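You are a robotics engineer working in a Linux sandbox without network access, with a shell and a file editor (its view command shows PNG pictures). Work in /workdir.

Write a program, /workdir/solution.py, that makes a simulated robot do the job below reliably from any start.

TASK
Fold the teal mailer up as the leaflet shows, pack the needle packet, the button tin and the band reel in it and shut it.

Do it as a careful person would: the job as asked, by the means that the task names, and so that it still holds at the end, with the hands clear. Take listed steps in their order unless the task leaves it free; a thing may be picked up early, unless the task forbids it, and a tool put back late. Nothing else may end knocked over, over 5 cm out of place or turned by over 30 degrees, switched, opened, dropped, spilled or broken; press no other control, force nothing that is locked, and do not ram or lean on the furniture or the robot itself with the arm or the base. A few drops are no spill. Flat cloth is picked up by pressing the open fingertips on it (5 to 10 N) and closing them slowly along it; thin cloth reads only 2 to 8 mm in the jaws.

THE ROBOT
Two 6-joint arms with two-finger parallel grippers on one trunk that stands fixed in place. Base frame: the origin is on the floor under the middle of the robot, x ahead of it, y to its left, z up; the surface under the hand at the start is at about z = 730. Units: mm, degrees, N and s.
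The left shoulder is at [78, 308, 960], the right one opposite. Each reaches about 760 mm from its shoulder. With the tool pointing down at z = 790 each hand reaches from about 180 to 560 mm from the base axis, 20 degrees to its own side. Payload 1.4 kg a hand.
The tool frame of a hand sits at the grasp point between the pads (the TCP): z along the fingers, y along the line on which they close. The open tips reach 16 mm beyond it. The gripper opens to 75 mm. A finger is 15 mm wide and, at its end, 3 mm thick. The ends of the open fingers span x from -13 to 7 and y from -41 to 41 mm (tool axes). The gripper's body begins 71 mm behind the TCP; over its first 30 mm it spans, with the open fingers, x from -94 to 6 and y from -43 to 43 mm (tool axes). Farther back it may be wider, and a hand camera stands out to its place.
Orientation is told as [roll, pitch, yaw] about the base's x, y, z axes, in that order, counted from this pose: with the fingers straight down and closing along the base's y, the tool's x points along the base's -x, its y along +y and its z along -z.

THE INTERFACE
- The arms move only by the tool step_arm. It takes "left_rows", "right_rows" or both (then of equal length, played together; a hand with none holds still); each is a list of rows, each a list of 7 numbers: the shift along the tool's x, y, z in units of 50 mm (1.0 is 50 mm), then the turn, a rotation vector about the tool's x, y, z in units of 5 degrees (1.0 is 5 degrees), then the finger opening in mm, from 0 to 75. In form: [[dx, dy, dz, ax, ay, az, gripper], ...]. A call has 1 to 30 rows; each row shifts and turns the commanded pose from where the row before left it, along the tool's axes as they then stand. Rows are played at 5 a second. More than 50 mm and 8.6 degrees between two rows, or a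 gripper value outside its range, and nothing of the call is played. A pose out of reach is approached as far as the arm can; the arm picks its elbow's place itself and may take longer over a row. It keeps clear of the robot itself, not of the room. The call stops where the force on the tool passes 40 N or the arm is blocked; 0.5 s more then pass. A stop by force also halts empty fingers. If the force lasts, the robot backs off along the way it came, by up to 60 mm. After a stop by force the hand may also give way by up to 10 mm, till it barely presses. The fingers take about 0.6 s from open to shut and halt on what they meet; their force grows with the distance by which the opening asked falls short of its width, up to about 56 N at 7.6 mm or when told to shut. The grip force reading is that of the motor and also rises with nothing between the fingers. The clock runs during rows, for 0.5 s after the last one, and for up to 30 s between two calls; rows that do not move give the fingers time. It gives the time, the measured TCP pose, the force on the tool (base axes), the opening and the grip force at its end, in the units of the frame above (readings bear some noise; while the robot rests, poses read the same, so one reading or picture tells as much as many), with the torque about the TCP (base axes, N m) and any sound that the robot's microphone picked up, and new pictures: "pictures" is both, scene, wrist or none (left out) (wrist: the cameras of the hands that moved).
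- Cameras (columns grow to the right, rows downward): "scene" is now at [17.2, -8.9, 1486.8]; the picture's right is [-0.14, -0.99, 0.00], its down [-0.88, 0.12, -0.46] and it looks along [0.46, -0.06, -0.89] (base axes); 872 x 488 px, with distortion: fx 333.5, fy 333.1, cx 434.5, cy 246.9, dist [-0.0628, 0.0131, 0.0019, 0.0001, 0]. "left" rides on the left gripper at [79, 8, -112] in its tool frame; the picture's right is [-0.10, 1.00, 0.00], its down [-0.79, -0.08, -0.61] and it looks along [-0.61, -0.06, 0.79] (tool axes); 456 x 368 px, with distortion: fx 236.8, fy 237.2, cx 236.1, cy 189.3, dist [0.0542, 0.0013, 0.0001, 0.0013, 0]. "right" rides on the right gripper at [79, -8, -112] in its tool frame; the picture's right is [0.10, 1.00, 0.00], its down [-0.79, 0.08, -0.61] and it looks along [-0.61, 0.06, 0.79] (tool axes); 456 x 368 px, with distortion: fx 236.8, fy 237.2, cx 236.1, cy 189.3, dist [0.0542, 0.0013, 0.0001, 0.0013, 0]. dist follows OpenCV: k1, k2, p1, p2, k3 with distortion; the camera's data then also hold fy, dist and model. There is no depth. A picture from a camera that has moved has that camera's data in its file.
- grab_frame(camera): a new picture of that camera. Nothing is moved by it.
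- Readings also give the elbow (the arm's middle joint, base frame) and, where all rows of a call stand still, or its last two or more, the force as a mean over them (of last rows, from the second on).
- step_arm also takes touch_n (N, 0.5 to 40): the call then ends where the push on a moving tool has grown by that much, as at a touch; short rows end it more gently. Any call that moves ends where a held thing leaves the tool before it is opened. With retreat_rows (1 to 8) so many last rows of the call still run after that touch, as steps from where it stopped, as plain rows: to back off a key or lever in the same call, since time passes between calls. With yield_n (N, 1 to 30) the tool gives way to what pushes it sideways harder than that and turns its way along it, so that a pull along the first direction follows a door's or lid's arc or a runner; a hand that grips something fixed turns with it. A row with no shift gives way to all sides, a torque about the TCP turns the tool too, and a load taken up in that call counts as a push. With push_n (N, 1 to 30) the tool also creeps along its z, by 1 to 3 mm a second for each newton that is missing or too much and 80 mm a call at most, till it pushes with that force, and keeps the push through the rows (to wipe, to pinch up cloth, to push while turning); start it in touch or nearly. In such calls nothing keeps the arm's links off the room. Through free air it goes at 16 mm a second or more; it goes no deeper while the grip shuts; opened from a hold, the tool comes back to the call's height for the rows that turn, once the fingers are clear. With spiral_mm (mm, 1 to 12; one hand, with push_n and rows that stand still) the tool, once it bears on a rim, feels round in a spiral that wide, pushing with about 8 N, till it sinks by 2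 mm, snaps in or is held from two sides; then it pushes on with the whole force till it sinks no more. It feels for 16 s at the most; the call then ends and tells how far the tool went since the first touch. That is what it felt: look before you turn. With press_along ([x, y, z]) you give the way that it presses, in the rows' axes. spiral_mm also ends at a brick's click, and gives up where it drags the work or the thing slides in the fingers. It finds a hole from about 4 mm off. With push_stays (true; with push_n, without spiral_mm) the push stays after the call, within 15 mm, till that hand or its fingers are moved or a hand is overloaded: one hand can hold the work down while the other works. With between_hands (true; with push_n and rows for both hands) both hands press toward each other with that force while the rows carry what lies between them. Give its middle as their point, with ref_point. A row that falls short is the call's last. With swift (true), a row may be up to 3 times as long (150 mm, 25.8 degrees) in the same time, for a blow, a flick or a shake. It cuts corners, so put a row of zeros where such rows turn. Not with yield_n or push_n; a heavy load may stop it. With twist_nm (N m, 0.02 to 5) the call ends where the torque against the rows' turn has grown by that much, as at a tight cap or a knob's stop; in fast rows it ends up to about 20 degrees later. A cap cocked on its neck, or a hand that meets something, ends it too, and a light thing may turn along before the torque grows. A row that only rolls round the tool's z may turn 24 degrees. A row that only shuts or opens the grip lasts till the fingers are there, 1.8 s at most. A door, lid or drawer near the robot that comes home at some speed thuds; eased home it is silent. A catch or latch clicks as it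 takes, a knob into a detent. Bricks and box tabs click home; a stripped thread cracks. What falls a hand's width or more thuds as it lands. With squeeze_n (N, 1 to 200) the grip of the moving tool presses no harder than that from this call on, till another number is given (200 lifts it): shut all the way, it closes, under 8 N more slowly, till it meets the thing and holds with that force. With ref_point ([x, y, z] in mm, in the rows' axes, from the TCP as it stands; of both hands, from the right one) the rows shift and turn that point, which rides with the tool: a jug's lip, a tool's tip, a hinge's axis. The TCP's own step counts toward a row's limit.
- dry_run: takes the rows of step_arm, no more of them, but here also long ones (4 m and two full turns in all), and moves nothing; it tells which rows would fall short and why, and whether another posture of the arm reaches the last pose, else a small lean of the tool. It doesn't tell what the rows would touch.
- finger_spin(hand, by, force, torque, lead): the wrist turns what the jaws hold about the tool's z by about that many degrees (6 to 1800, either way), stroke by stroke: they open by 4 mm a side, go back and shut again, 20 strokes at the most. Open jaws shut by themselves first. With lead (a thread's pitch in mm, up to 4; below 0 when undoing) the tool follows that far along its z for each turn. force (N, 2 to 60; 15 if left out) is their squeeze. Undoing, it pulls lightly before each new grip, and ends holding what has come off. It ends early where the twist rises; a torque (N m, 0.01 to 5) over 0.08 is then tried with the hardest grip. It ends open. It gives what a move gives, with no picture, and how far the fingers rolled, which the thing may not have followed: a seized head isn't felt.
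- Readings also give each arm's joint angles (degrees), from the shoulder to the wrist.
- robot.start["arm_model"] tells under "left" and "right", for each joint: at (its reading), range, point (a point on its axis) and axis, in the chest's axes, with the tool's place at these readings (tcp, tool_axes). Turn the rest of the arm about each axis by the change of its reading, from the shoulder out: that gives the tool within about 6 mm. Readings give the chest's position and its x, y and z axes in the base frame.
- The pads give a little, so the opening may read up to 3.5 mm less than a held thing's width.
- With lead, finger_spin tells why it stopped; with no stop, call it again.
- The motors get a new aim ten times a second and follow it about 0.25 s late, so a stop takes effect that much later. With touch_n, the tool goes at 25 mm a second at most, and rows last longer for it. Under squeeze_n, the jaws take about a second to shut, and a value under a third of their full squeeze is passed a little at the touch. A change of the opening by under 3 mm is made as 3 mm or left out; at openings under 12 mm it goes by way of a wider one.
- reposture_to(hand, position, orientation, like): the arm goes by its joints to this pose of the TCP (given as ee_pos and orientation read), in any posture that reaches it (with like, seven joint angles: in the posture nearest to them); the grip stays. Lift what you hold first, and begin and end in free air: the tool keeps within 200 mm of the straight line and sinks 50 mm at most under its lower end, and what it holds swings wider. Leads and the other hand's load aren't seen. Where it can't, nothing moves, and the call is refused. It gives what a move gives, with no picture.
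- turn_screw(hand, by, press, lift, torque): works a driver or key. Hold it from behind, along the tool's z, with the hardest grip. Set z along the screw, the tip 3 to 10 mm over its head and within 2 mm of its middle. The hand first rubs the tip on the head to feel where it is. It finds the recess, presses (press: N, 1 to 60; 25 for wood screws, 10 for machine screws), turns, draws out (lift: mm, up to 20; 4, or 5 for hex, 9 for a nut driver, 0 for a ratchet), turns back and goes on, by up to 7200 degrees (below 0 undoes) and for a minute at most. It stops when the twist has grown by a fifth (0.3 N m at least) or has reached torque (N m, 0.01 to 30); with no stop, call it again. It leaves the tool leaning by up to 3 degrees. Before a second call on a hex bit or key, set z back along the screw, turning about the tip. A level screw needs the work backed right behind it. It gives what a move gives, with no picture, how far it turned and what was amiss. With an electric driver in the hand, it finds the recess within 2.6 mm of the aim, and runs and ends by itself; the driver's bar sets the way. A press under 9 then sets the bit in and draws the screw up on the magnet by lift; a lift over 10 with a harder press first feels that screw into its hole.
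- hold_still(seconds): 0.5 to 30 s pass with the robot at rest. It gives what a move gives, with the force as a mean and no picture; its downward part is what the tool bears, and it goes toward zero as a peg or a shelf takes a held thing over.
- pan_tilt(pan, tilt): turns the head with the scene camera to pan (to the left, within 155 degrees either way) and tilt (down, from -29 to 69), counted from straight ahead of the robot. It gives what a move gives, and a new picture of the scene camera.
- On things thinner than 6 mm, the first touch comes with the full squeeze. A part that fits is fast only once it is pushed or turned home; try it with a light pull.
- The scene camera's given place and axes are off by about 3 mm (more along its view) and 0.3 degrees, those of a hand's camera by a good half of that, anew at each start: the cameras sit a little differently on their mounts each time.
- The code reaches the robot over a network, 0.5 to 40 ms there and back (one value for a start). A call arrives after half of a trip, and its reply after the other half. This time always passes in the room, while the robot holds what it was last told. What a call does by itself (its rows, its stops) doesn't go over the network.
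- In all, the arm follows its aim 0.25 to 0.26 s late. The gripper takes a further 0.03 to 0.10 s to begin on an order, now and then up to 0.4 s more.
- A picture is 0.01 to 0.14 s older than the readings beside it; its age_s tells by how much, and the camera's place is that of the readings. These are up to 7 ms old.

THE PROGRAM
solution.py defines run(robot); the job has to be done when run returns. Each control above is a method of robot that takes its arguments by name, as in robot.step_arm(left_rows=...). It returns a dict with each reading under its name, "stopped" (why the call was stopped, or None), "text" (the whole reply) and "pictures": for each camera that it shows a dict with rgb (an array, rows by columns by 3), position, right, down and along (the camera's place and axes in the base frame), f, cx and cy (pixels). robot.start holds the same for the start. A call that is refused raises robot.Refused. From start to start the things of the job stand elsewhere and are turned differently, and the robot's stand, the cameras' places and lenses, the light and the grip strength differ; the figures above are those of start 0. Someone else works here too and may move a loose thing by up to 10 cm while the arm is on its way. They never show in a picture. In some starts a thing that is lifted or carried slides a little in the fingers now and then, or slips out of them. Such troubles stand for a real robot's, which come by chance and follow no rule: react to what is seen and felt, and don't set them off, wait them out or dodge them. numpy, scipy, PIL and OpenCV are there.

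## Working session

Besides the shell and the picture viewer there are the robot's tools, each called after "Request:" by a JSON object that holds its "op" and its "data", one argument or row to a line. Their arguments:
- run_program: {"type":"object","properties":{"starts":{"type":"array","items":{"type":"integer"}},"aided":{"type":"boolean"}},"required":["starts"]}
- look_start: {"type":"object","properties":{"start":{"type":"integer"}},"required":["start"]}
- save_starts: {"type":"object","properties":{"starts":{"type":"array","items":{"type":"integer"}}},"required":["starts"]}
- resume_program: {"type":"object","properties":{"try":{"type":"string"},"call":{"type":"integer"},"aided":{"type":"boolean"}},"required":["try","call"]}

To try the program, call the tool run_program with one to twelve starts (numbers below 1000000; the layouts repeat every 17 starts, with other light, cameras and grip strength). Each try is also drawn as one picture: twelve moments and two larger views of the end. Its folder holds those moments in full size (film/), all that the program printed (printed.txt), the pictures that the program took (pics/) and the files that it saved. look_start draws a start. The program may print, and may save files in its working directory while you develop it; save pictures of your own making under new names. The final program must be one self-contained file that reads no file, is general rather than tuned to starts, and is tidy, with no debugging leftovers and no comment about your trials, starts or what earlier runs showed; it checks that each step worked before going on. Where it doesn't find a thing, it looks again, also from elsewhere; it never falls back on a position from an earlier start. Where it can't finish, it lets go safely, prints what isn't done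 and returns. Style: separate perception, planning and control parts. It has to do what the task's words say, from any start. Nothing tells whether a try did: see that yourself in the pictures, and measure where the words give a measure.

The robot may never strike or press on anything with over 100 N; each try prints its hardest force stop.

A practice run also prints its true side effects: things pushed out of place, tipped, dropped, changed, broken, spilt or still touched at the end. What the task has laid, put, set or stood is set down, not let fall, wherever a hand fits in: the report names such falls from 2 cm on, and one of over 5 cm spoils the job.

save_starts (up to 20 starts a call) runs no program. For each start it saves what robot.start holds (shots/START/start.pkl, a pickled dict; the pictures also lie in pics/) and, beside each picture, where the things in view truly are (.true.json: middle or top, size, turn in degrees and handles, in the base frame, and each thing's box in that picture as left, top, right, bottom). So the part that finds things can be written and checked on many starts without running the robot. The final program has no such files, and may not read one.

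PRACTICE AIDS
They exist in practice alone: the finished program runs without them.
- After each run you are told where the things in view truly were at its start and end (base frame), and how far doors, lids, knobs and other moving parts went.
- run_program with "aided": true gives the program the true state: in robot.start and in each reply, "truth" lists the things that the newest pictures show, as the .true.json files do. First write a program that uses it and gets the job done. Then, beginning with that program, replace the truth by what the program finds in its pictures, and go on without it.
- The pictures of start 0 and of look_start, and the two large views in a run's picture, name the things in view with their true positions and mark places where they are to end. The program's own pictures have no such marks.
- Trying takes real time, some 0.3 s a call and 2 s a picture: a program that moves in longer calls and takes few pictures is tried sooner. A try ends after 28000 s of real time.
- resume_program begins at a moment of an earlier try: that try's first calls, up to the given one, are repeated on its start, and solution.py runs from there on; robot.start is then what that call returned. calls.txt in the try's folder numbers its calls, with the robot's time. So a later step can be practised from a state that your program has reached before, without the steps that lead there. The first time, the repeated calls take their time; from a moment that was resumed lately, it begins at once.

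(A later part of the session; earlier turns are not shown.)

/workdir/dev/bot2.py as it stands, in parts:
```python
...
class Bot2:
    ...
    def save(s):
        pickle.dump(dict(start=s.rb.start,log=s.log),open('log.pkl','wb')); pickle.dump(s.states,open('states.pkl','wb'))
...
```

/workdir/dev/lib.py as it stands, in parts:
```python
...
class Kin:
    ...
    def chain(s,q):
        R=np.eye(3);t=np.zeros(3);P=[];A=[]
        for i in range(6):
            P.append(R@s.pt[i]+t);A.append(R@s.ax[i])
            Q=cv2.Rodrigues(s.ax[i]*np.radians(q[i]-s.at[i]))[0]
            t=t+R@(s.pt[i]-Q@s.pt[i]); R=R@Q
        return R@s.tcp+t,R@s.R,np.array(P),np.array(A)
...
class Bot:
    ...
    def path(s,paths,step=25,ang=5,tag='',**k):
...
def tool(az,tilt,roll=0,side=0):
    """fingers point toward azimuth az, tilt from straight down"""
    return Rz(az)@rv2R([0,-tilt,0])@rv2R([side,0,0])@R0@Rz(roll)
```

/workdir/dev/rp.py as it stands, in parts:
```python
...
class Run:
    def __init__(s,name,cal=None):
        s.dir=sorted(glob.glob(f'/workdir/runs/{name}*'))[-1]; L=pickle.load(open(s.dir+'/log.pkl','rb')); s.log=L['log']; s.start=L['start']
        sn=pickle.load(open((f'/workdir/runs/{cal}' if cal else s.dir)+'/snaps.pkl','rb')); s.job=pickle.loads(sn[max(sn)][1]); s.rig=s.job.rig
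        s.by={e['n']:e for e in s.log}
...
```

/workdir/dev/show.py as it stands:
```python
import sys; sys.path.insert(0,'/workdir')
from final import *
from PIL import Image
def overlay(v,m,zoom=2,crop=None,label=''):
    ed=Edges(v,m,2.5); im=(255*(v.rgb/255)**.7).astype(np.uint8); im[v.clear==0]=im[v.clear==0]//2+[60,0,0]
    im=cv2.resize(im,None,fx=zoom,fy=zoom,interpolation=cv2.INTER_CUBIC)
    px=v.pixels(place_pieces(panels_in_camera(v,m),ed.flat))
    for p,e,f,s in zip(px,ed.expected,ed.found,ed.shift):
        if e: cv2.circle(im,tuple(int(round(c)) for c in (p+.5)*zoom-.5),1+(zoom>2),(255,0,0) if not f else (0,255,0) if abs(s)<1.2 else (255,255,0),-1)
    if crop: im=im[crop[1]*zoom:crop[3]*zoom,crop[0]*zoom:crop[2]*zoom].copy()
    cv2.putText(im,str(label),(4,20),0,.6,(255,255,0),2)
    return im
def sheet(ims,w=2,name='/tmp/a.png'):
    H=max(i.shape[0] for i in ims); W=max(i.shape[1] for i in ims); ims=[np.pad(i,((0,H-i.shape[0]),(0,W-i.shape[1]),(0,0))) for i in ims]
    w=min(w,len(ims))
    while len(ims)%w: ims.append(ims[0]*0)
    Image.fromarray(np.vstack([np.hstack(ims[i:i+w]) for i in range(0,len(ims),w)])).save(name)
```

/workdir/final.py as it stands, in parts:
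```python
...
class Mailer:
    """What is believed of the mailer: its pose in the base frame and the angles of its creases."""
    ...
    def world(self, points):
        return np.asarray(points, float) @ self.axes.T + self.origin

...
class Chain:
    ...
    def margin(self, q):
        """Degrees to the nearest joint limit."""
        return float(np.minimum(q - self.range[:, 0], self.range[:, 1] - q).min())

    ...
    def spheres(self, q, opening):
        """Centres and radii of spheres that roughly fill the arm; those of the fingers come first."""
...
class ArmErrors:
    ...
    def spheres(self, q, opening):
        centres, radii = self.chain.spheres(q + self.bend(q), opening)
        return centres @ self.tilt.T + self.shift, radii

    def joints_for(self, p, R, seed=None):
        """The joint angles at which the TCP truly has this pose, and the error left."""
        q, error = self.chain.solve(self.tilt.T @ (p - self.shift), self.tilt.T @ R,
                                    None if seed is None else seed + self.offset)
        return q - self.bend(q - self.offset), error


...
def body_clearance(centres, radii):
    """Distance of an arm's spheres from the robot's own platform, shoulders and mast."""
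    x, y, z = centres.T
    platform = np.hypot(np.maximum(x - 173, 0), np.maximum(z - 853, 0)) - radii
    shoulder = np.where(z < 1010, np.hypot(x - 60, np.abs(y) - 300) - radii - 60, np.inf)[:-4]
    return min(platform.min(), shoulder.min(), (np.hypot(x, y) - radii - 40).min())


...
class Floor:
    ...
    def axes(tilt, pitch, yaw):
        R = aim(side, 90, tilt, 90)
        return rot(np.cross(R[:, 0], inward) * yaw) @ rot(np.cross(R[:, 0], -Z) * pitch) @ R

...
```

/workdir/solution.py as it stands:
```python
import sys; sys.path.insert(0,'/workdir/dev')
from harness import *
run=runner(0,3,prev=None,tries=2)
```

View /tmp/a.png

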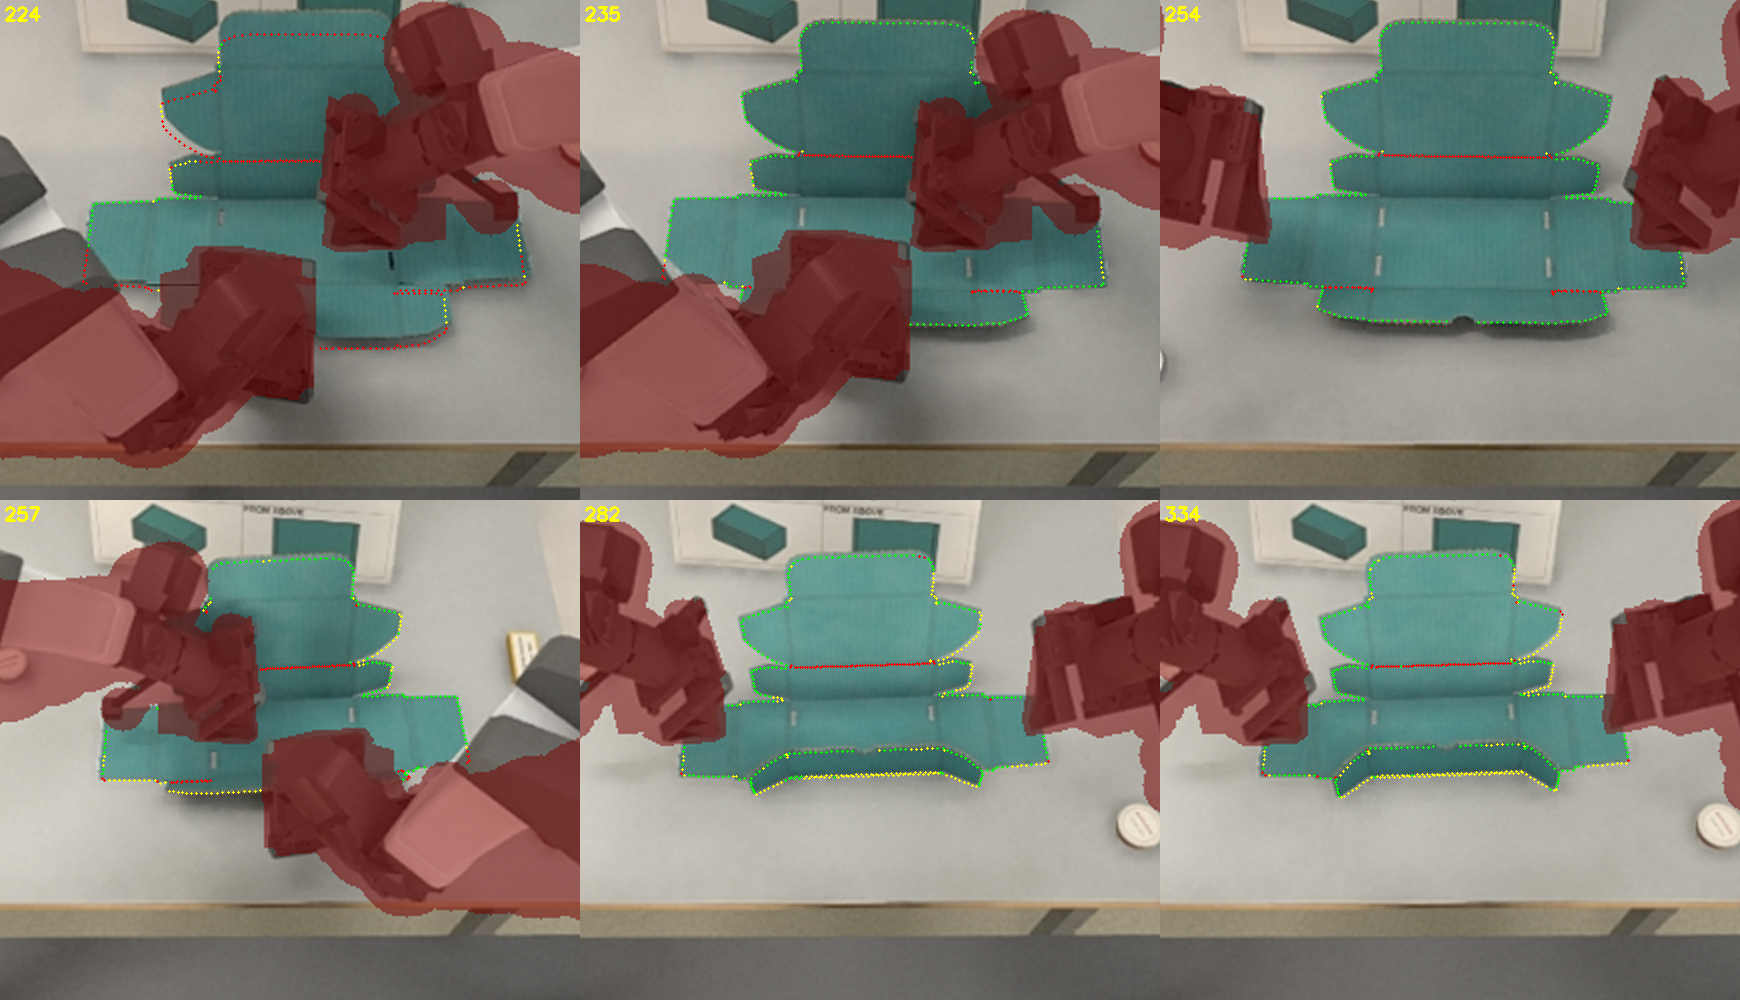

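```bash
cd /workdir && sed -i "s|s.dir=sorted(glob.glob(f'/workdir/runs/{name}\*'))\[-1\]|s.dir=f'/workdir/runs/{name}'|" dev/rp.py && python3 dev/rp.py 067_start1 241 281 | cut -c1-150; grep -v approach runs/067_start0/out.txt | head -32 | cut -c1-150;  grep -v approach runs/067_start2/out.txt | sed -n '12,30p' | cut -c1-150
```

```text
241 raise_front_wall:1376 r [  49.5 -103.8   10.4] e[-0.6  0.2  0.4] F[-0.2  0.5 -0.8] o75
242 raise_front_wall:1377 l [-54.   84.4 177.5] e[-1.1  0.7 -5.6] F[ 0.5  0.3 -0. ] o2 | r [ 49.7 -99.1   8.1] e[-0.3 -1.1  0.2] F[-0.6  1.7 -2.5] o75
243 raise_front_wall:1379 l [-93.1  83.7 179.3] e[-0.2  0.1 -3.8] F[-0.1 -0.1 -0.1] o70
244 raise_front_wall:1381 l [-150.4    2.2  119.1] e[-0.4  2.3 -0.9] F[ 0.6  0.2 -1.4] o54
245 raise_front_wall:1383 l [-35.8  -0.8  50.2] e[-0.7 -0.7 -2.8] F[-0.4 -0.3  0.1] o54
246 look:1145  scene
247 raise_front_wall:1385 l [-32.    1.9   6. ] e[3. 2. 1.] F[  0.1   0.3 -22.8] o54
248 sweep:1359 r [  54.7 -106.1    3.9] e[ 4.6 -7.1 -5.4] F[-1.   3.6  2.8] o75
249 sweep:1359 r [ 53.3 -96.5  24.2] e[ 3.2 -0.1  0.5] F[-1.7  5.1  0.7] o72
250 sweep:1359 r [ 53.5 -92.4  28.7] e[ 3.5 -2.9 -8.3] F[-0.4  2.7  5. ] o72
251 sweep:1359 r [ 53.6 -86.   35.9] e[ 3.5 -8.1 -9.6] F[-0.2  4.   4.2] o69
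252 sweep:1359 r [ 54.3 -72.   42.4] e[ 4.2 -6.3 -7.8] F[-0.2  4.1  4.1] o63
253 sweep:1359 r [ 49.1 -54.8  54.3] e[-1.   0.5  2.8] F[-1.1  6.5 -0.8] o58
254 sweep:1359 r [ 47.4 -85.3  42.6] e[-2.6  4.2  5.6] F[-0.3  1.1  0.1] o72
255 sweep:1359 r [ 52.7 -97.6  23.1] e[ 2.6 -1.1 -0.6] F[-0.6  0.7 -0.3] o72
256 lift_off:1193 l [-34.7   3.8  34.5] e[ 0.4  3.9 -0.4] F[ 0.2 -0.2 -1.2] o54
257 look:1145  scene
258 raise_front_wall:1397 l [-174.2   -0.    50.6] e[ 0.9  0.1 -2.4] F[-1.1 -1.   1.7] o72
259 approach:1179 l [-175.   -1.   50.] e[ 0.  -0.9 -2.9] F[-0.8 -0.7  1.1] o72
260 look:1145  scene
261 press_down:1189 l [-174.6   -0.7    3.3] e[ 0.4 -0.6 -1.7] F[ -0.3  -0.2 -21.8] o72
262 sweep:1359 r [-35.6 -95.8  26.4] e[-0.6 -0.   0.9] F[-0.2  0.4 -0.4] o72
263 sweep:1359 r [-37.6 -66.1  47.6] e[-2.7 -5.6 -3.5] F[-0.1  3.3 -1.4] o60
264 sweep:1359 r [-38.5 -55.4  52.2] e[-3.6 -0.1  0.7] F[ 0.4  4.4 -0.6] o57
265 sweep:1359 r [-33.9 -43.4  48.8] e[ 1.  -1.1 -1.3] F[ 0.5  3.9 -0.5] o52
266 sweep:1359 r [-32.3 -27.9  46.4] e[2.7 2.2 0.9] F[ 0.1  3.3 -2. ] o46
267 sweep:1359 r [-32.7 -19.3  40.1] e[2.2 0.2 2.4] F[-0.8  4.2 -4.9] o40
268 press_wall_over:1283 r [-32.8 -17.2  39.5] e[-2.9 -0.1  4.2] F[-0.6  4.  -8. ] o40
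269 press_wall_over:1285 r [-32.9 -13.7  37.8] e[-2.9 -0.2  6.9] F[ -0.9   6.3 -13.6] o40
270 press_wall_over:1285 r [-32.8 -11.5  37. ] e[-2.9  2.   6.2] F[ -0.5   6.4 -15.2] o40
271 press_wall_over:1285 r [-32.8 -10.1  35.8] e[-2.8  3.4  5. ] F[ -0.4   6.8 -17.3] o40
272 press_wall_over:1285 r [-32.6  -8.4  34.8] e[-2.7  5.1  3.9] F[ -0.    6.7 -18.7] o40
273 press_wall_over:1285 r [-32.2  -7.2  34.3] e[-2.2  6.3  3.4] F[  0.1   7.2 -20.7] o40
274 press_wall_over:1285 r [-32.2  -6.2  33.5] e[-2.2  7.3  2.6] F[  0.3   7.7 -23. ] o39
275 press_wall_over:1285 r [-31.5  -4.1  31.6] e[-1.6  9.4  0.8] F[  0.5   7.1 -22.6] o42
276 press_wall_over:1289 r [-32.2  -9.1  33. ] e[-2.3  5.4  0.8] F[ 1.1  0.1 -2.3] o42
277 press_wall_over:1290 
278 sweep:1359 r [-36.5 -53.   55.5] e[-1.5  4.   4. ] F[-0.5  1.4 -1.1] o58
279 sweep:1359 r [-35.9 -74.7  46.4] e[-1.  -0.7 -1. ] F[-0.3  0.8 -0.9] o66
280 raise_front_wall:1406 r [202.  -62.2 128.8] e[ 2.  -2.1 -1.2] F[ 0.1 -0.3  1.1] o66
281 lift_off:1193 l [-174.3    1.4   71.9] e[ 0.7  1.5 -3. ] F[-0.9 -0.9  0.6] o72
== 0 find the mailer and calibrate the arms from #0 t=0
#44 calibrate (360,-38,-114) d(-1,2,-0) 
== 1 put the blank in place from #44 t=106
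#46 place_blank (360,-39,-114) d(-1,1,-0) 
#60 place_blank (360,-39,-114) d(-1,1,-0) 
#62 drag (360,-39,-114) d(-1,1,-0) 
#66 place_blank (340,-13,-119) d(-0,-1,0) 
#69 place_blank (340,-12,-119) d(-0,-0,0) 
#100 calibrate (340,-13,-119) d(-0,-1,0) 
== 2 fold the back wall up from #100 t=233
#101 back_wall (340,-13,-119) d(0,-1,0) B=0/-0
#108 work_under_edge (340,-12,-119) d(0,-0,0) 
#115 start_back_wall (340,-13,-118) d(-1,0,-0) B=13/9
#120 start_back_wall (340,-13,-118) d(-1,0,-0) B=16/16
#129 finish_back_wall (341,-13,-119) d(-0,-0,-1) B=75/75 L=2/1
#148 finish_back_wall (340,-13,-119) d(-0,0,-1) B=85/86 L=2/0 lbe=0/-10 rbe=0/-10
#170 finish_back_wall (336,-10,-120) d(-0,-0,0) B=88/89 L=2/0 lbe=0/-16 rbe=0/-16
== 3 fold the front wall up from #170 t=373
#171 front_wall (336,-10,-120) d(-0,-0,0) F=2/0 B=88/89 L=2/0 lbe=0/-16 rbe=0/-16
#179 raise_front_wall (435,-1,-90) d(-2,-1,-0) B=77/79 lbe=0/-16 rbe=0/-16
#187 raise_front_wall (441,-2,-90) d(4,-3,0) F=9/0 B=80/86 lbe=0/-16 rbe=0/-16
#198 raise_front_wall (439,1,-92) d(-2,-1,-0) F=47/45 B=83/84 lbe=0/-16 rbe=0/-16
#223 raise_front_wall (441,1,-93) d(-1,-1,0) F=62/89 B=83/84 lfe=0/-19 lbe=0/-16 rfe=0/-19 rbe=0/-16
#250 raise_front_wall (441,1,-93) d(-1,-1,0) F=62/93 B=83/84 lfe=0/-32 lbe=0/-16 rfe=0/-32 rbe=0/-16
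#276 raise_front_wall (441,1,-93) d(-1,-1,0) F=62/95 B=83/84 lfe=0/-36 lbe=0/-16 rfe=0/-36 rbe=0/-16
#276 >>> the front wall does not stay upright; trying again
#282 front_wall (441,1,-93) d(-1,-1,0) F=62/95 B=82/84 L=4/0 lfe=0/-36 lbe=0/-16 rfe=0/-36 rbe=0/-16
#306 raise_front_wall (441,1,-93) d(-1,-1,0) F=62/95 B=82/84 lfe=0/-36 lbe=0/-16 rfe=0/-36 rbe=0/-15
#330 raise_front_wall (441,2,-93) d(-2,-0,0) F=62/95 B=82/84 lfe=0/-36 lbe=0/-15 rfe=0/-36 rbe=0/-15
#355 raise_front_wall (441,2,-93) d(-2,-0,0) F=62/95 B=82/84 lfe=0/-37 lbe=0/-15 rfe=0/-37 rbe=0/-15
#355 >>> the front wall does not stay upright; giving up
Traceback (most recent call last):
#134 work_under_edge (345,5,-63) d(0,0,-0) 
#141 start_back_wall (345,6,-63) d(0,1,-0) B=13/8
#146 start_back_wall (345,6,-63) d(0,1,-0) B=16/15
#155 finish_back_wall (345,6,-63) d(0,1,-0) B=75/75 L=2/1
#174 finish_back_wall (343,6,-62) d(0,1,-0) B=83/84 L=2/0
#196 finish_back_wall (338,3,-61) d(-0,1,0) B=86/87 L=2/0 lbe=0/-12 rbe=0/-12
== 3 fold the front wall up from #196 t=395
#197 front_wall (338,3,-61) d(-0,1,0) F=2/0 B=86/87 L=3/0 lbe=0/-12 rbe=0/-12
#205 raise_front_wall (437,3,-90) d(-1,1,0) B=77/79 lbe=0/-12 rbe=0/-12
#213 raise_front_wall (443,3,-91) d(4,2,-1) F=10/0 B=78/84 lbe=0/-12 rbe=0/-12
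#224 raise_front_wall (445,-0,-87) d(-0,1,-1) F=45/44 B=82/83 lbe=0/-12 rbe=0/-12
#249 raise_front_wall (447,-1,-86) d(-1,0,-0) F=62/89 B=82/83 lfe=0/-21 lbe=0/-12 rfe=0/-21 rbe=0/-12
#277 raise_front_wall (447,-1,-86) d(-1,0,-0) F=62/94 B=82/83 lfe=0/-35 lbe=0/-12 rfe=0/-35 rbe=0/-12
#302 raise_front_wall (448,-1,-86) d(-1,-0,0) F=62/95 B=82/83 lfe=0/-37 lbe=0/-12 rfe=0/-37 rbe=0/-12
#302 >>> the front wall does not stay upright; trying again
#308 front_wall (448,-1,-86) d(-1,-0,-0) F=62/95 B=81/83 L=3/0 lfe=0/-37 lbe=0/-12 rfe=0/-37 rbe=0/-12
#332 raise_front_wall (448,-1,-86) d(-1,1,0) F=62/95 B=82/83 lfe=0/-37 lbe=0/-12 rfe=0/-37 rbe=0/-12
#357 raise_front_wall (449,-1,-86) d(-1,1,0) F=62/95 B=81/83 lfe=0/-38 lbe=0/-12 rfe=0/-38 rbe=0/-12
#383 raise_front_wall (450,-2,-86) d(-1,0,0) F=62/96 B=81/83 lfe=0/-40 lbe=0/-12 rfe=0/-40 rbe=0/-12
```

```bash
cd /workdir && ls runs/058_start14 runs/067_start14 | head -30; for r in 046 047 048 049 050 051 052 053 054 055 056 057 058 059 060 061 062 063 064 065; do echo $r $(grep -m1 -o '^#[0-9]*' runs/${r}_start14/out.txt) $(grep -o '^#[0-9]*' runs/${r}_start14/out.txt | tail -1) $(grep 'tilt' runs/${r}_start14/out.txt | tail -1 | cut -c1-170); done; du -sh runs; df -h /workdir | tail -1
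```

```text
runs/058_start14:
calls.txt
film
film.png
log.pkl
out.txt
pics
printed.txt
solution.py
states.pkl

runs/067_start14:
calls.txt
film
film.png
log.pkl
out.txt
pics
printed.txt
snaps.pkl
solution.py
046 #43 #171 [0. 2. 2.] 0.0 tilt 0 B=73 F=90 lbe=16 lfe=89 lt=1 rbe=78 rfe=88 ri=61 ro=50 rt=33
047 #149 #179 [ 3. -13. 2.] 1.0 tilt 0 B=85 F=85 lbe=17 lfe=72 lw=-1 lt=28 Lid=4 rbe=-1 rfe=87 rw=2
048 #149 #183 [-2. -5. 2.] 0.0 tilt 0 F=86 lbe=88 lfe=89 li=41 lw=-1 lo=50 lt=55 Lid=3 Tk=1
049 #182 #190 [-2. -3. 2.] 0.0 tilt 0 B=86 F=86 lfe=87 li=63 lw=-1 lo=51 lt=53 Lid=4 Tk=1
050 #182 #195 [-3. -4. 2.] 0.0 tilt 0 B=89 F=86 lfe=90 li=106 lw=-1 lo=90 lt=70 Lid=1 Tk=1
051 #196 #198 [-3. -4. 2.] 0.0 tilt 0 B=89 F=86 lfe=90 li=106 lw=-1 lo=90 lt=70 Lid=1 Tk=1
052 #198 #213 [-1. -3. 2.] 0.0 tilt 0 B=89 F=88 lfe=90 li=98 lw=-1 lo=90 lt=82 Lid=1
053 #215 #269 [ 2. -4. 1.] -1.0 tilt 0 B=89 F=88 lw=-1 rbe=86 rfe=87 ri=63 ro=52 rt=54
054 #249 #258 [ 2. -13. 1.] -1.0 tilt 0 B=89 F=89 lw=-1 rbe=90 rfe=90 ri=98 ro=90 rt=81
055 #261 #307 [ 27.9 -25. 1. ] 26.0 tilt 0 B=90 li=98 lw=2 lo=90 lt=82 ri=98 rw=94 ro=90 rt=81 Tk=4
056 #266 #320 [ 26.7 -19.1 1. ] 29.0 tilt 0 B=90 lw=2 lo=90 lt=82 rfe=90 ri=98 rw=90 ro=90 rt=81 Tk=5
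057 #266 #319 [ 26.6 -17.1 1. ] 28.0 tilt 0 B=90 lw=2 lo=90 lt=82 rfe=90 ri=98 rw=88 ro=90 rt=81 Tk=6
058 #266 #285 [1. 2. 5.] -1.0 tilt 4 B=89 li=98 lo=90 lt=82 Lid=7 ri=98 ro=90 rt=81 Tk=112
059 #287 #325 [ 0. -1. 1.] 0.0 tilt 0 li=98 lw=89 lo=90 lt=82 rfe=90 ri=98 rw=84 ro=90 rt=81 Tk=63
060 #327 #336 [-0. 1. 1.] 0.0 tilt 0 B=91 F=90 lfe=90 li=98 lw=89 lt=82 Lid=6 ri=98 rw=84 ro=90 rt=81 Tk=67
061 #327 #331 [ 1. -1. 2.] 0.0 tilt 1 B=90 lfe=90 li=98 lw=89 lo=90 lt=82 rw=84 ro=90 rt=81 Tk=62
062 #333 #353 [-0. 1. 1.] 0.0 tilt 0 B=91 F=90 lfe=90 li=98 lw=89 lt=82 Lid=6 ri=98 rw=89 ro=90 rt=81 Tk=67
063 #345 #359 [ 0. 10. 1.] 0.0 tilt 0 B=91 F=90 li=98 lw=89 lt=82 Lid=62 rfe=90 ri=98 rw=89 ro=90 rt=81 Tk=87
064 #345 #357 [ 1.1 -3. 1. ] 0.0 tilt 0 B=91 F=90 lw=89 lt=82 Lid=52 rfe=90 ri=98 rw=89 ro=90 rt=81 Tk=128
065 #358 #367 [2. 0. 1.] -1.0 tilt 0 B=91 F=90 li=98 lw=89 lt=82 Lid=70 rfe=90 ri=98 rw=89 ro=90 rt=81 Tk=123
2.7G	runs
/dev/vda        252G  4.2G   77G   6% /
```

```bash
cd /workdir && for r in 046 048 050 052 053 054 058 059 062 064 065; do echo "--- $r"; tail -n +3 runs/${r}_start14/solution.py | cut -c1-330; done; grep tilt runs/053_start14/out.txt | cut -c1-140 | awk 'NR%2==0'
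```

```text
--- 046
def main(b):
    b.A={'B':104}
    back_over(b)
    unhold(b,'left'); b.go('left',([-180,-20,100],T(-70,30))); b.look('scene',True)
    carry(b,(437,0),-90,86)
    front_wall(b)
    unhold(b,'right',70); b.look('scene',True)
    pinch(b,1,goal=(410,0,-90)); ear(b,-1,-1); ear(b,-1,1); unpinch(b,1); b.A['F']=88
    b.go('right',(V(1,190,-70,90),Ts(1,60,35,60),0),step=30,ang=7); b.go('left',(V(-1,170,-50,110),Ts(-1,80,32,40),40),step=30,ang=7)
    pinch(b,-1); ear(b,1,-1); ear(b,1,1)
    b.go('right',([210,20,100],T(50,40,30,20),0),step=30,ang=7)
    flap_up(b,1)
    flap_sweep(b,1,[45,55,65,75]); flap_roll(b,1)
run=runner(main,('027_start14',42))
--- 048
def main(b):
    b.A={'B':79,'F':90,'lfe':88,'rfe':88,'lbe':16}
    wing_hold(b,1)
    unpinch(b,-1); b.A['F']=88; b.look('scene',True)
    ear(b,-1,1)
    b.go('left',(V(-1,210,20,100),Ts(-1,50,40,30),0),step=30,ang=7)
    b.go('right',(WP(1,90),WR(1,90)),A=None); b.A['B']=90
    flap_up(b,-1)
    flap_sweep(b,-1,[45,55,65,75]); flap_roll(b,-1)
run=runner(main,('046_start14',148))
--- 050
def main(b):
    b.A=None; h='left'; s=-1; y=-5
    def st(z,o,F): b.go(h,(V(s,94.5-o/2,y,z),None,o,-Z*F),(None,),(None,),step=4,pic='wrist',keep=1)
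    st(32,21,7); st(27,18,7); st(22,15,7); st(17,12,7); st(12,12,7)
    b.go(h,(None,None,0),(None,),(None,),(None,),pic='wrist')
    b.go(h,(None,None,16,Z*0),(None,),(None,),(None,),pic='wrist')
    st(42,16,-3); st(42,12,0); st(32,12,8); st(22,12,8); st(12,12,8)
    b.go(h,(None,None,0),(None,),(None,),(None,),pic='wrist')
    b.go(h,(None,None,36,Z*0),(None,),(V(s,89.5,y-30,95),),pic='both')
run=runner(main,('048_start14',181))
--- 052
def main(b):
    b.A=None; h='left'; s=-1; y=-5
    def st(z,o,F): b.go(h,(V(s,89.5,y,z),None,o,-Z*F),(None,),(None,),step=4,pic='wrist',keep=1); Pr(b.r['left_opening'],b.r['left_grasp_force'])
    for o in(10.5,9.5,8.5):
        st(34,22,0); st(34,o,0); st(24,o,8); st(16,o,8); st(16,22,0)
    b.go(h,(None,None,36,Z*0),(None,),(V(s,89.5,y-30,95),),pic='both')
run=runner(main,('051_start14',197))
--- 053
def main(b):
    b.A={'B':88,'F':88,'lfe':90,'rfe':88,'lbe':90,**flapA(-1,270)}
    b.look('scene',True)
    b.go('left',(V(-1,170,-10,150),Ts(-1,45,45,0),75),step=30,ang=7)
    wing_free(b,1); b.look('scene',True)
    wing_hold(b,-1,85,86)
    b.go('right',(V(1,200,40,130),Ts(1,100,50,60),0),step=30,ang=7)
    ear(b,1,1)
    b.go('right',(V(1,210,20,100),Ts(1,50,40,30),0),step=30,ang=7)
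    b.go('left',(WP(-1,90),WR(-1,90)),A=None); b.A['B']=90
    flap_up(b,1)
    flap_sweep(b,1,[45,55,65,75]); flap_roll(b,1)
    wing_free(b,-1); b.look('scene',True)
run=runner(main,('052_start14',213))
--- 054
def main(b):
    b.A={'B':88,'F':88,'lfe':90,'rfe':88,'lbe':90,'rbe':90,**flapA(-1,270)}
    latch(b,1)
    wing_free(b,-1); b.look('scene',True)
run=runner(main,('053_start14',248))
--- 058
def main(b):
    b.A=dict(BOX); s=1; h,o='right','left'
    b.go('right',(V(1,170,0,170),Ts(1,60,50,0),0),step=30,ang=7)
    p,R=b.tip(o,0,True); b.go(o,(None,None,None,Z*0)); b.go(o,(None,None,30),(None,),(p+[-6,0,-14],),(None,None,0),(None,),(None,),A=None); b.go(o,(None,None,None,-Z*10),A=None,pic='scene')
    A0=dict(b.A); R=Ts(s,90,52,15); x=38; y=267
    P=lambda t,out=5,x=x:on({**A0,'Tk':t},'Tk',s*x,y,out)
    b.go(h,(P(10,8,155)-Z*15,R,0),(P(-20,8,125),),(P(-20,8),),step=30,ang=7)
    r=b.go(h,(P(0),),pic='scene',A=None); F=3; A=dict(A0)
    for i in range(22):
        A.update({SH[k]:v for k,v in angles(r).items()} if not stub(b) else {'Tk':i*5})
        t=A['Tk']+A.get('Lid',0); n=Rx(t)@-Y; p=b.tip(h)[0]
        rr=(p-on(A,'Tk',0,221.5))@(Rx(t)@Z)
        p1=p+n*6+Rx(t)@Z*np.clip(46-rr,-3,3); p1[0]=x
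        r=b.move({h:[(p1,R,0,n*F)],o:[(None,None,None,-Z*10-n*[0,1,0]*F)]},pic='scene',A=None)
        mv=(b.tip(h)[0]-p)@n
        Pr('  t',round(t),'r',round(rr),'Fcmd',F,'moved',round(mv,1),b.force(h,0,0),b.force(h,0,1),b.r[h+'_wrist_force'])
        F=min(14,F+np.clip((6-mv)*.3,-1,1.5)).__round__(1)
        if A['Tk']>98: break
run=runner(main,('055_start14',265))
--- 059
def main(b):
    b.A=dict(BOX); s=1; h,o='right','left'; A0=dict(BOX); R=Ts(s,90,52,15)
    P=lambda t,out=5,x=38:on({**A0,'Tk':t},'Tk',s*x,263,out)
    wait(b,8)
    b.move({h:[(P(a),R,0,Z*0) for a in(80,60,40)],o:[(None,None,None,-Z*8)]},A=None); b.A={**A0,'Tk':65}; b.go(h,(P(40,8,150),),pic='scene')
    wing(b,1)
    b.go('right',(V(1,165,15,170),Ts(1,80,60,70),50),step=30,ang=7)
    tuck_hold(b,1,62)
    wing_free(b,-1); b.look('scene',True)
    wing(b,-1); tuck_free(b,1); b.look('scene',True)
run=runner(main,('058_start14',285))
--- 062
def rewing(b,s,top=160,hold_s=8):
    h=hand(s); e=('r' if s>0 else 'l')+'w'; A0=dict(b.A)
    O=np.array([(95,57,120),(78,57,120),(62,58,120),(60,60,120),(60,63,120)]); R=lambda a:Ts(s,*[np.interp(a,[-10,45,90,125,155],O[:,i]) for i in range(3)])
    P=lambda a,o=5:on({**A0,e:a},e,s*121,166,o)
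    b.go(h,(P(70)+V(s,60,0,10),R(70),0),step=30,ang=7,joint=1); b.go(h,(P(70),),step=20)
    track(b,h,P,R,lambda u:P(u,0)-P(u,1),80,top,22,2,tol=1.5)
    wait(b,hold_s); b.look(); b.go(h,*[(P(a),R(a),0,Z*0) for a in(130,110,90,70)],A=None); b.A={**A0,e:90}
    b.go(h,(P(70)+V(s,60,0,10),),step=20,pic='scene')
def main(b):
    b.A={**BOX,'Tk':62,'lw':90,'rw':86}
    rewing(b,1); tuck_free(b,-1); b.look('scene',True)
    backstop(b,1)
    shut(b,-1)
run=runner(main,('061_start14',331))
--- 064
def main(b):
    b.A={**BOX,'Tk':62,'lw':90,'rw':90}
    shut2(b,-1)
run=runner(main,('062_start14',344))
--- 065
def main(b):
    b.A={**BOX,'Tk':62,'lw':90,'rw':90}
    shut3(b,-1)
    b.go('left',(V(-1,200,0,170),),pic='both',A=None)
run=runner(main,('064_start14',357))
      [0. 0. 1.] 0.0 tilt 0 lfe=90 li=98 lw=-1 lo=90 lt=82 Lid=1 rfe=87 rt=1
      [-0. -1.  3.] -1.0 tilt 2 B=89 F=88 lfe=90 li=98 lw=-1 lo=90 lt=82 Lid=-1
      [-0. -1.  3.] -1.0 tilt 2 B=89 lw=-1 lt=82 rbe=38 rfe=87 ri=1 rt=1
      [-0. -1.  3.] -1.0 tilt 2 B=89 lw=-1 lt=82 rbe=77 rfe=87 ri=1 rt=1
      [-0. -1.  3.] -1.0 tilt 2 B=89 lw=-1 lt=82 rbe=117 rfe=87 ri=1 rt=1
      [-0. -1.  3.] -1.0 tilt 2 B=89 lw=-1 lt=82 rbe=84 rfe=87 ri=1 rt=1
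      [-4. -4. 26.] -1.0 tilt 11 B=89 li=98 lw=-1 lo=90 lt=82 rbe=84 ri=1 rt=1
      [-0. -3.  2.] 0.0 tilt 0 B=89 lw=-1 lt=82 rbe=88 rfe=88 ri=6 ro=71 rt=7
      [-0. -3.  1.] -1.0 tilt 0 F=88 lw=-1 lt=82 rbe=90 rfe=90 ri=11 ro=90 rt=35
      [-0. -3.  1.] 0.0 tilt 0 F=88 lw=-1 lt=82 rbe=89 rfe=89 ri=30 ro=86 rt=89
      [-0. -3.  1.] 0.0 tilt 0 F=88 lw=-1 lt=82 rbe=89 rfe=89 ri=53 ro=89 rt=98
      [-0. -3.  1.] 0.0 tilt 0 F=88 lw=-1 lt=82 rbe=90 rfe=90 ri=94 ro=90 rt=75
      [-0. -3.  1.] -1.0 tilt 0 F=88 lw=-1 lt=82 rbe=90 rfe=90 ri=101 ro=90 rt=71
      [-0. -3.  2.] 0.0 tilt 0 F=88 lw=-1 lt=82 rbe=90 rfe=90 ri=104 ro=90 rt=70
      [-0. -3.  2.] 0.0 tilt 0 F=88 lw=-1 lt=82 rbe=90 rfe=90 ri=109 ro=90 rt=69
      [ 2. -4.  2.] -1.0 tilt 0 F=88 lw=-1 lt=82 rbe=86 rfe=87 ri=63 ro=52 rt=54
```

```bash
cd /workdir && for r in 064 065; do sed -e 's/ \(lo\|lt\|ro\|rt\|li\|ri\|lfe\|rfe\|lbe\|rbe\)=[0-9]*//g' runs/${r}_start14/out.txt | cut -c1-150; done; python3 - <<'E'
import pickle
for run in('067_start14','067_start1','067_start2'):
    for e in pickle.load(open(f'/workdir/runs/{run}/log.pkl','rb'))['log']:
        if 'pick_up' in e['where'] and 'info' in e:
            for h,(p,d,f,g) in e['info'].items():
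                if g<70: print(run,e['n'],h,d.round(1),f.round(1),g,e['r'][('left' if h<0 else 'right')+'_grasp_force'])
E
```

```text
#345 l tip [-25.7  41.3 219. ] err [-0.7 -1.7 -3.1] F [-0.5 -0.3  0. ] o 75.0
#346 l tip [ 14.3  41.2 180.6] err [-0.7 -1.9  0.5] F [ 0.9  0.4 -1.5] o 75.0
#347 l tip [ 15.  -27.  145.8] err [ 0.  -1.5 -2.4] F [-0.4 -0.1 -2.6] o 75.0
      [-0.  1.  1.] -1.0 tilt 0 B=91 F=90 lw=89 Lid=23 rw=89 Tk=92
#348 r tip [26.3 70.6 40.8] err [ 1.3 -1.4  0.8] F [-0.2 -0.3  0.5] o 0.0
#349 r tip [29.  60.  34.2] err [ 4.  -2.  -5.8] F [-1.  -0.3  0.1] o 0.0
      [0. 0. 1.] -1.0 tilt 0 B=91 F=90 lw=89 Lid=22 rw=89 Tk=93
#350 r tip [27.5 59.9 46.6] err [ 2.5  0.9 -1.4] F [-0.9 -0.5 -0. ] o 0.0
#351 l tip [ 15.  -36.8 129. ] err [-0.  12.2 -0.8] F [ 0.9 -1.1 -4.1] o 63.1
#351 r tip [26.  57.8 49.1] err [ 1.  -1.2  1.1] F [-1.5 -0.1 -0.3] o 0.0
      [ 1. -2.  1.] -1.0 tilt 0 B=91 F=90 lw=89 Lid=29 rw=89 Tk=101
[ 15.  -36.8 129. ] [-0.  12.2 -0.8] [ 0.9 -1.1 -4.1]
#352 l tip [ 15.3 -46.8 113.1] err [0.3 5.1 0.5] F [ 0.5 -0.1 -3.2] o 63.1
#352 r tip [25.5 57.6 49.5] err [ 0.5 -1.4  1.5] F [-1.8 -0.2 -0.5] o 0.0
      [ 1. -2.  1.] -1.0 tilt 0 B=91 F=90 lw=89 Lid=38 rw=89 Tk=101
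[ 15.3 -46.8 113.1] [0.3 5.1 0.5] [ 0.5 -0.1 -3.2]
#353 l tip [ 15.  -45.7 101.7] err [0.  0.3 1.2] F [ 0.5  1.3 -3.8] o 56.1
#353 r tip [24.6 55.2 50.9] err [-0.4 -3.8  2.9] F [-2.1  0.1 -0.9] o 0.0
      [ 1.1 -4.   1. ] -1.0 tilt 0 B=91 F=90 lw=89 Lid=43 rw=89 Tk=111
[ 15.  -45.7 101.7] [0.  0.3 1.2] [ 0.5  1.3 -3.8]
#354 l tip [ 14.4 -34.3  94. ] err [-0.6  2.8  1.8] F [ 0.5  2.2 -3.7] o 48.6
#354 r tip [23.8 55.8 49.4] err [-1.2 -3.2  1.4] F [-1.9 -0.1 -0.8] o 0.0
      [ 1.1 -4.   1. ] 0.0 tilt 0 B=91 F=90 lw=89 Lid=43 rw=89 Tk=125
[ 14.4 -34.3  94. ] [-0.6  2.8  1.8] [ 0.5  2.2 -3.7]
#355 l tip [ 14.9 -34.7  93.7] err [-0.1  2.3  1.6] F [ 0.3  1.8 -3.2] o 48.6
#355 r tip [24.3 56.5 47.9] err [-0.7 -2.5 -0.1] F [-1.5 -0.2 -0.6] o 0.0
      [ 1.1 -4.   1. ] 0.0 tilt 0 B=91 F=90 lw=89 Lid=43 rw=89 Tk=125
[ 14.9 -34.7  93.7] [-0.1  2.3  1.6] [ 0.3  1.8 -3.2]
#356 l tip [ 15.8 -35.   85. ] err [0.8 4.5 3.3] F [-0.   1.3 -2.7] o 47.7
#356 r tip [24.1 56.9 46.6] err [-0.9 -2.1 -1.4] F [-0.8 -0.3 -0.2] o 0.0
      [ 1.1 -3.   1. ] 0.0 tilt 0 B=91 F=90 lw=89 Lid=47 rw=89 Tk=128
[ 15.8 -35.   85. ] [0.8 4.5 3.3] [-0.   1.3 -2.7]
#357 l tip [ 15.7 -37.7  75.6] err [0.7 4.7 4.5] F [ 0.6  1.3 -4.2] o 47.9
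#357 r tip [24.4 57.7 48.7] err [-0.6 -1.3  0.7] F [-1.1  0.  -0.5] o 0.0
      [ 1.1 -3.   1. ] 0.0 tilt 0 B=91 F=90 lw=89 Lid=52 rw=89 Tk=128
[ 15.7 -37.7  75.6] [0.7 4.7 4.5] [ 0.6  1.3 -4.2]
#358 r tip [136.   79.   53.4] err [ 1.  -1.  -1.6] F [ 0.2  0.1 -0.1] o 0.0
#359 l tip [17.5 -1.1 83.9] err [ 2.5 -6.6 -3.2] F [-1.4 -2.4 -0.4] o 47.7
      [2. 0. 1.] -1.0 tilt 0 B=91 F=90 lw=89 Lid=70 rw=89 Tk=123
#360 l tip [ 17.4 -12.3  79.3] err [  2.4 -16.   -8.7] F [-0.4 -1.6 -3.2] o 54.6
       B=91 F=89 lw=89 Lid=77 rw=89 Tk=100
#361 l tip [ 12.3 -25.7  70.8] err [ -2.7 -25.  -14.5] F [-0.5 -1.4 -2.1] o 74.8
       B=91 F=89 Lid=87 rw=89 Tk=93
#362 l tip [ 11.8 -24.7  66.3] err [ -3.2 -16.3  -9.7] F [ 0.3  1.4 -6.4] o 74.5
       B=91 F=89 Lid=91 rw=89 Tk=88
#363 l tip [ 10.7 -23.8  65.8] err [-4.3 -9.5 -1.4] F [  0.8   0.9 -11.2] o 74.3
       B=91 F=89 Lid=91 rw=89 Tk=88
#364 l tip [ 17.  -16.2 105.5] err [ 2.  -1.8 -1.7] F [-1.4  0.   2.7] o 74.8
       B=91 F=89 Lid=91 rw=89 Tk=88
       B=91 F=89 Lid=91 rw=89 Tk=88
#367 l tip [-201.6    0.3  166.6] err [-1.6  0.3 -3.4] F [-0.1  0.  -0.4] o 74.8
       B=91 F=89 Lid=91 rw=89
067_start14 51 1 [ 1.6 -1.  -2.6] [-0.1 -0.2  1.2] 50.5 24.9
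067_start14 52 1 [ 1.5 -0.4 -3. ] [-0.2  0.1 -0.2] 50.5 25.4
067_start14 62 1 [ 0.5 -0.3 -2.8] [-0.  -0.2  1.4] 34.9 24.7
067_start14 63 1 [ 0.2 -0.5 -2.6] [-0.  -0.3  2.3] 34.9 24.8
067_start1 102 1 [-2.9  0.4 -1.7] [0.1 0.1 1.2] 50.8 21.3
067_start1 103 1 [0.5 1.  1.1] [-0.1  0.1 -0.1] 50.8 21.6
067_start1 113 -1 [-1.6 -1.  -4.4] [-0.1  0.   1.2] 48.8 20.7
067_start1 114 -1 [-1.2 -1.1 -5.3] [-0.2 -0.   1.5] 48.8 20.8
067_start1 124 1 [-3.2 -0.7 -1.9] [0.1 0.1 1. ] 34.8 21.1
067_start1 125 1 [0.1 0.3 0.9] [ 0.   0.1 -0.6] 34.8 20.7
067_start2 67 -1 [-0.4 -1.3 -1.9] [-0. -0.  1.] 48.6 21.7
067_start2 68 -1 [-0.3 -1.3 -2. ] [ 0.1 -0.1  1. ] 48.6 21.7
```

```bash
cd /workdir && python3 - <<'E'
import sys,pickle,numpy as np,cv2
from PIL import Image
ims=[]
for run,ns in(('064',(347,351,352,353,354,355,357)),('065',(359,360,361,362,363))):
    for e in pickle.load(open(f'/workdir/runs/{run}_start14/log.pkl','rb'))['log']:
        if e['n'] in ns and 'scene' in e['r'].get('pictures',{}):
            im=cv2.resize(e['r']['pictures']['scene']['rgb'][140:330,310:550],(456,368),interpolation=cv2.INTER_CUBIC); im=(255*(im/255)**.7).astype(np.uint8).copy(); cv2.putText(im,str(e['n']),(4,20),0,.7,(255,255,0),2); ims.append(im)
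while len(ims)%4: ims.append(ims[0]*0)
Image.fromarray(np.vstack([np.hstack(ims[i:i+4]) for i in range(0,len(ims),4)])).save('/tmp/a.png')
E
```

```text
(no output)
```

View /tmp/a.png

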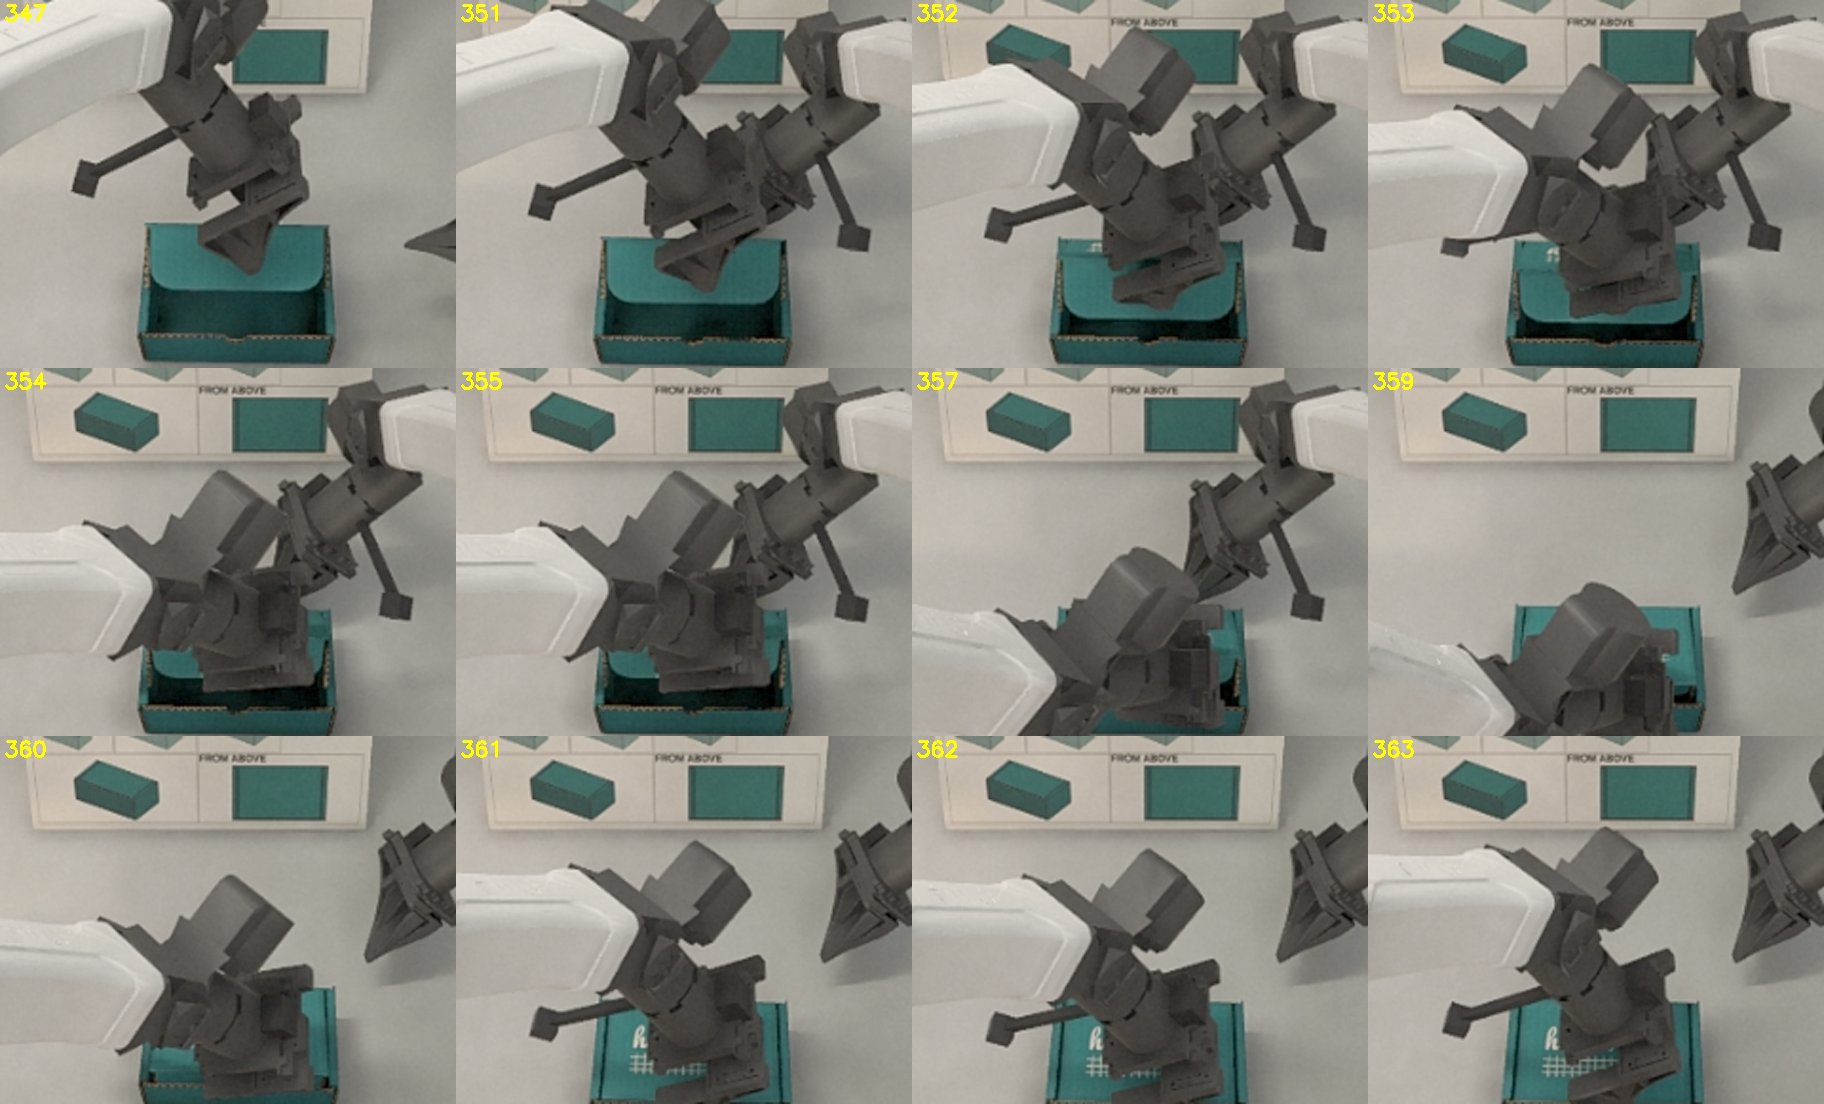

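```bash
cd /workdir && python3 - <<'E'
import sys; sys.path.insert(0,'/workdir/dev')
from rp import *
import lib
print(np.abs(lib.tool(90,20,0,30)-aim(1,0,20,0,30)).max(),np.abs(lib.tool(90,20,0,-30)-aim(-1,0,20,0,30)).max())
r=Run('067_start14'); rig=r.rig; m=rig.mailer=Mailer(x=410.,yaw=-90.)
for tilt,head in((60,90),(70,90),(80,90),(70,80),(80,75),(70,100)):
    q=None; print(tilt,head)
    for t in(0,30,60,90,110,130):
        R=rot(X*t)@aim(1,head,tilt); p=on({'back':90,'tuck':t},'tuck',55,245); a=rig.arms[1]
        Rw=m.axes@R; q,e=a.errors.joints_for(m.world(p)-Rw[:,2]*16,Rw,q); C,rr=a.errors.spheres(q,0)
        if t in(0,60,110,130): print('  ',t,q.round(),round(a.chain.margin(q)),round(body_clearance(C,rr)))
E
```

```text
1.6653345369377348e-16 1.5111409872198176e-16
60 90
   0 [ 14.  30.  89.  38.  31. -62.] 29 271
   60 [ 21.  17. 145. -52.  48. -75.] 30 130
   110 [  22.   64.  140. -125.   50.  -98.] -37 42
   130 [  20.   78.  123. -136.   46. -107.] -48 73
70 90
   0 [ 12.  30.  97.  25.  22. -58.] 20 269
   60 [ 16.  23. 142. -56.  34. -75.] 32 138
   110 [  16.   61.  137. -118.   35.  -99.] -30 65
   130 [  15.   73.  124. -130.   33. -107.] -42 91
80 90
   0 [ 10.  31. 106.   1.  12. -45.] 10 259
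   60 [ 12.  30. 138. -62.  20. -72.] 18 141
   110 [  12.   57.  134. -109.   21. -100.] -21 91
   130 [  12.   67.  124. -119.   20. -111.] -31 107
70 80
   0 [ 13.  23. 111.   0.  29. -38.] 27 256
   60 [ 17.  32. 146. -84.  38. -60.] 4 95
   110 [  16.   71.  128. -135.   35.  -82.] -47 81
   130 [  15.   82.  111. -143.   31.  -89.] -55 117
80 75
   0 [ 12.  24. 124. -36.  27. -18.] 25 213
   60 [  14.   47.  140. -111.   31.  -44.] -23 84
   110 [  13.   77.  114. -145.   24.  -64.] -57 121
   130 [  12.   86.   96. -152.   20.  -68.] -64 143
70 100
   0 [ 11.  42.  75.  61.  18. -85.] 16 279
   60 [ 16.  17. 134. -26.  32. -93.] 25 180
   110 [  17.   49.  144.  -98.   39. -114.] -10 60
   130 [  17.   64.  135. -116.   38. -123.] -28 69
```

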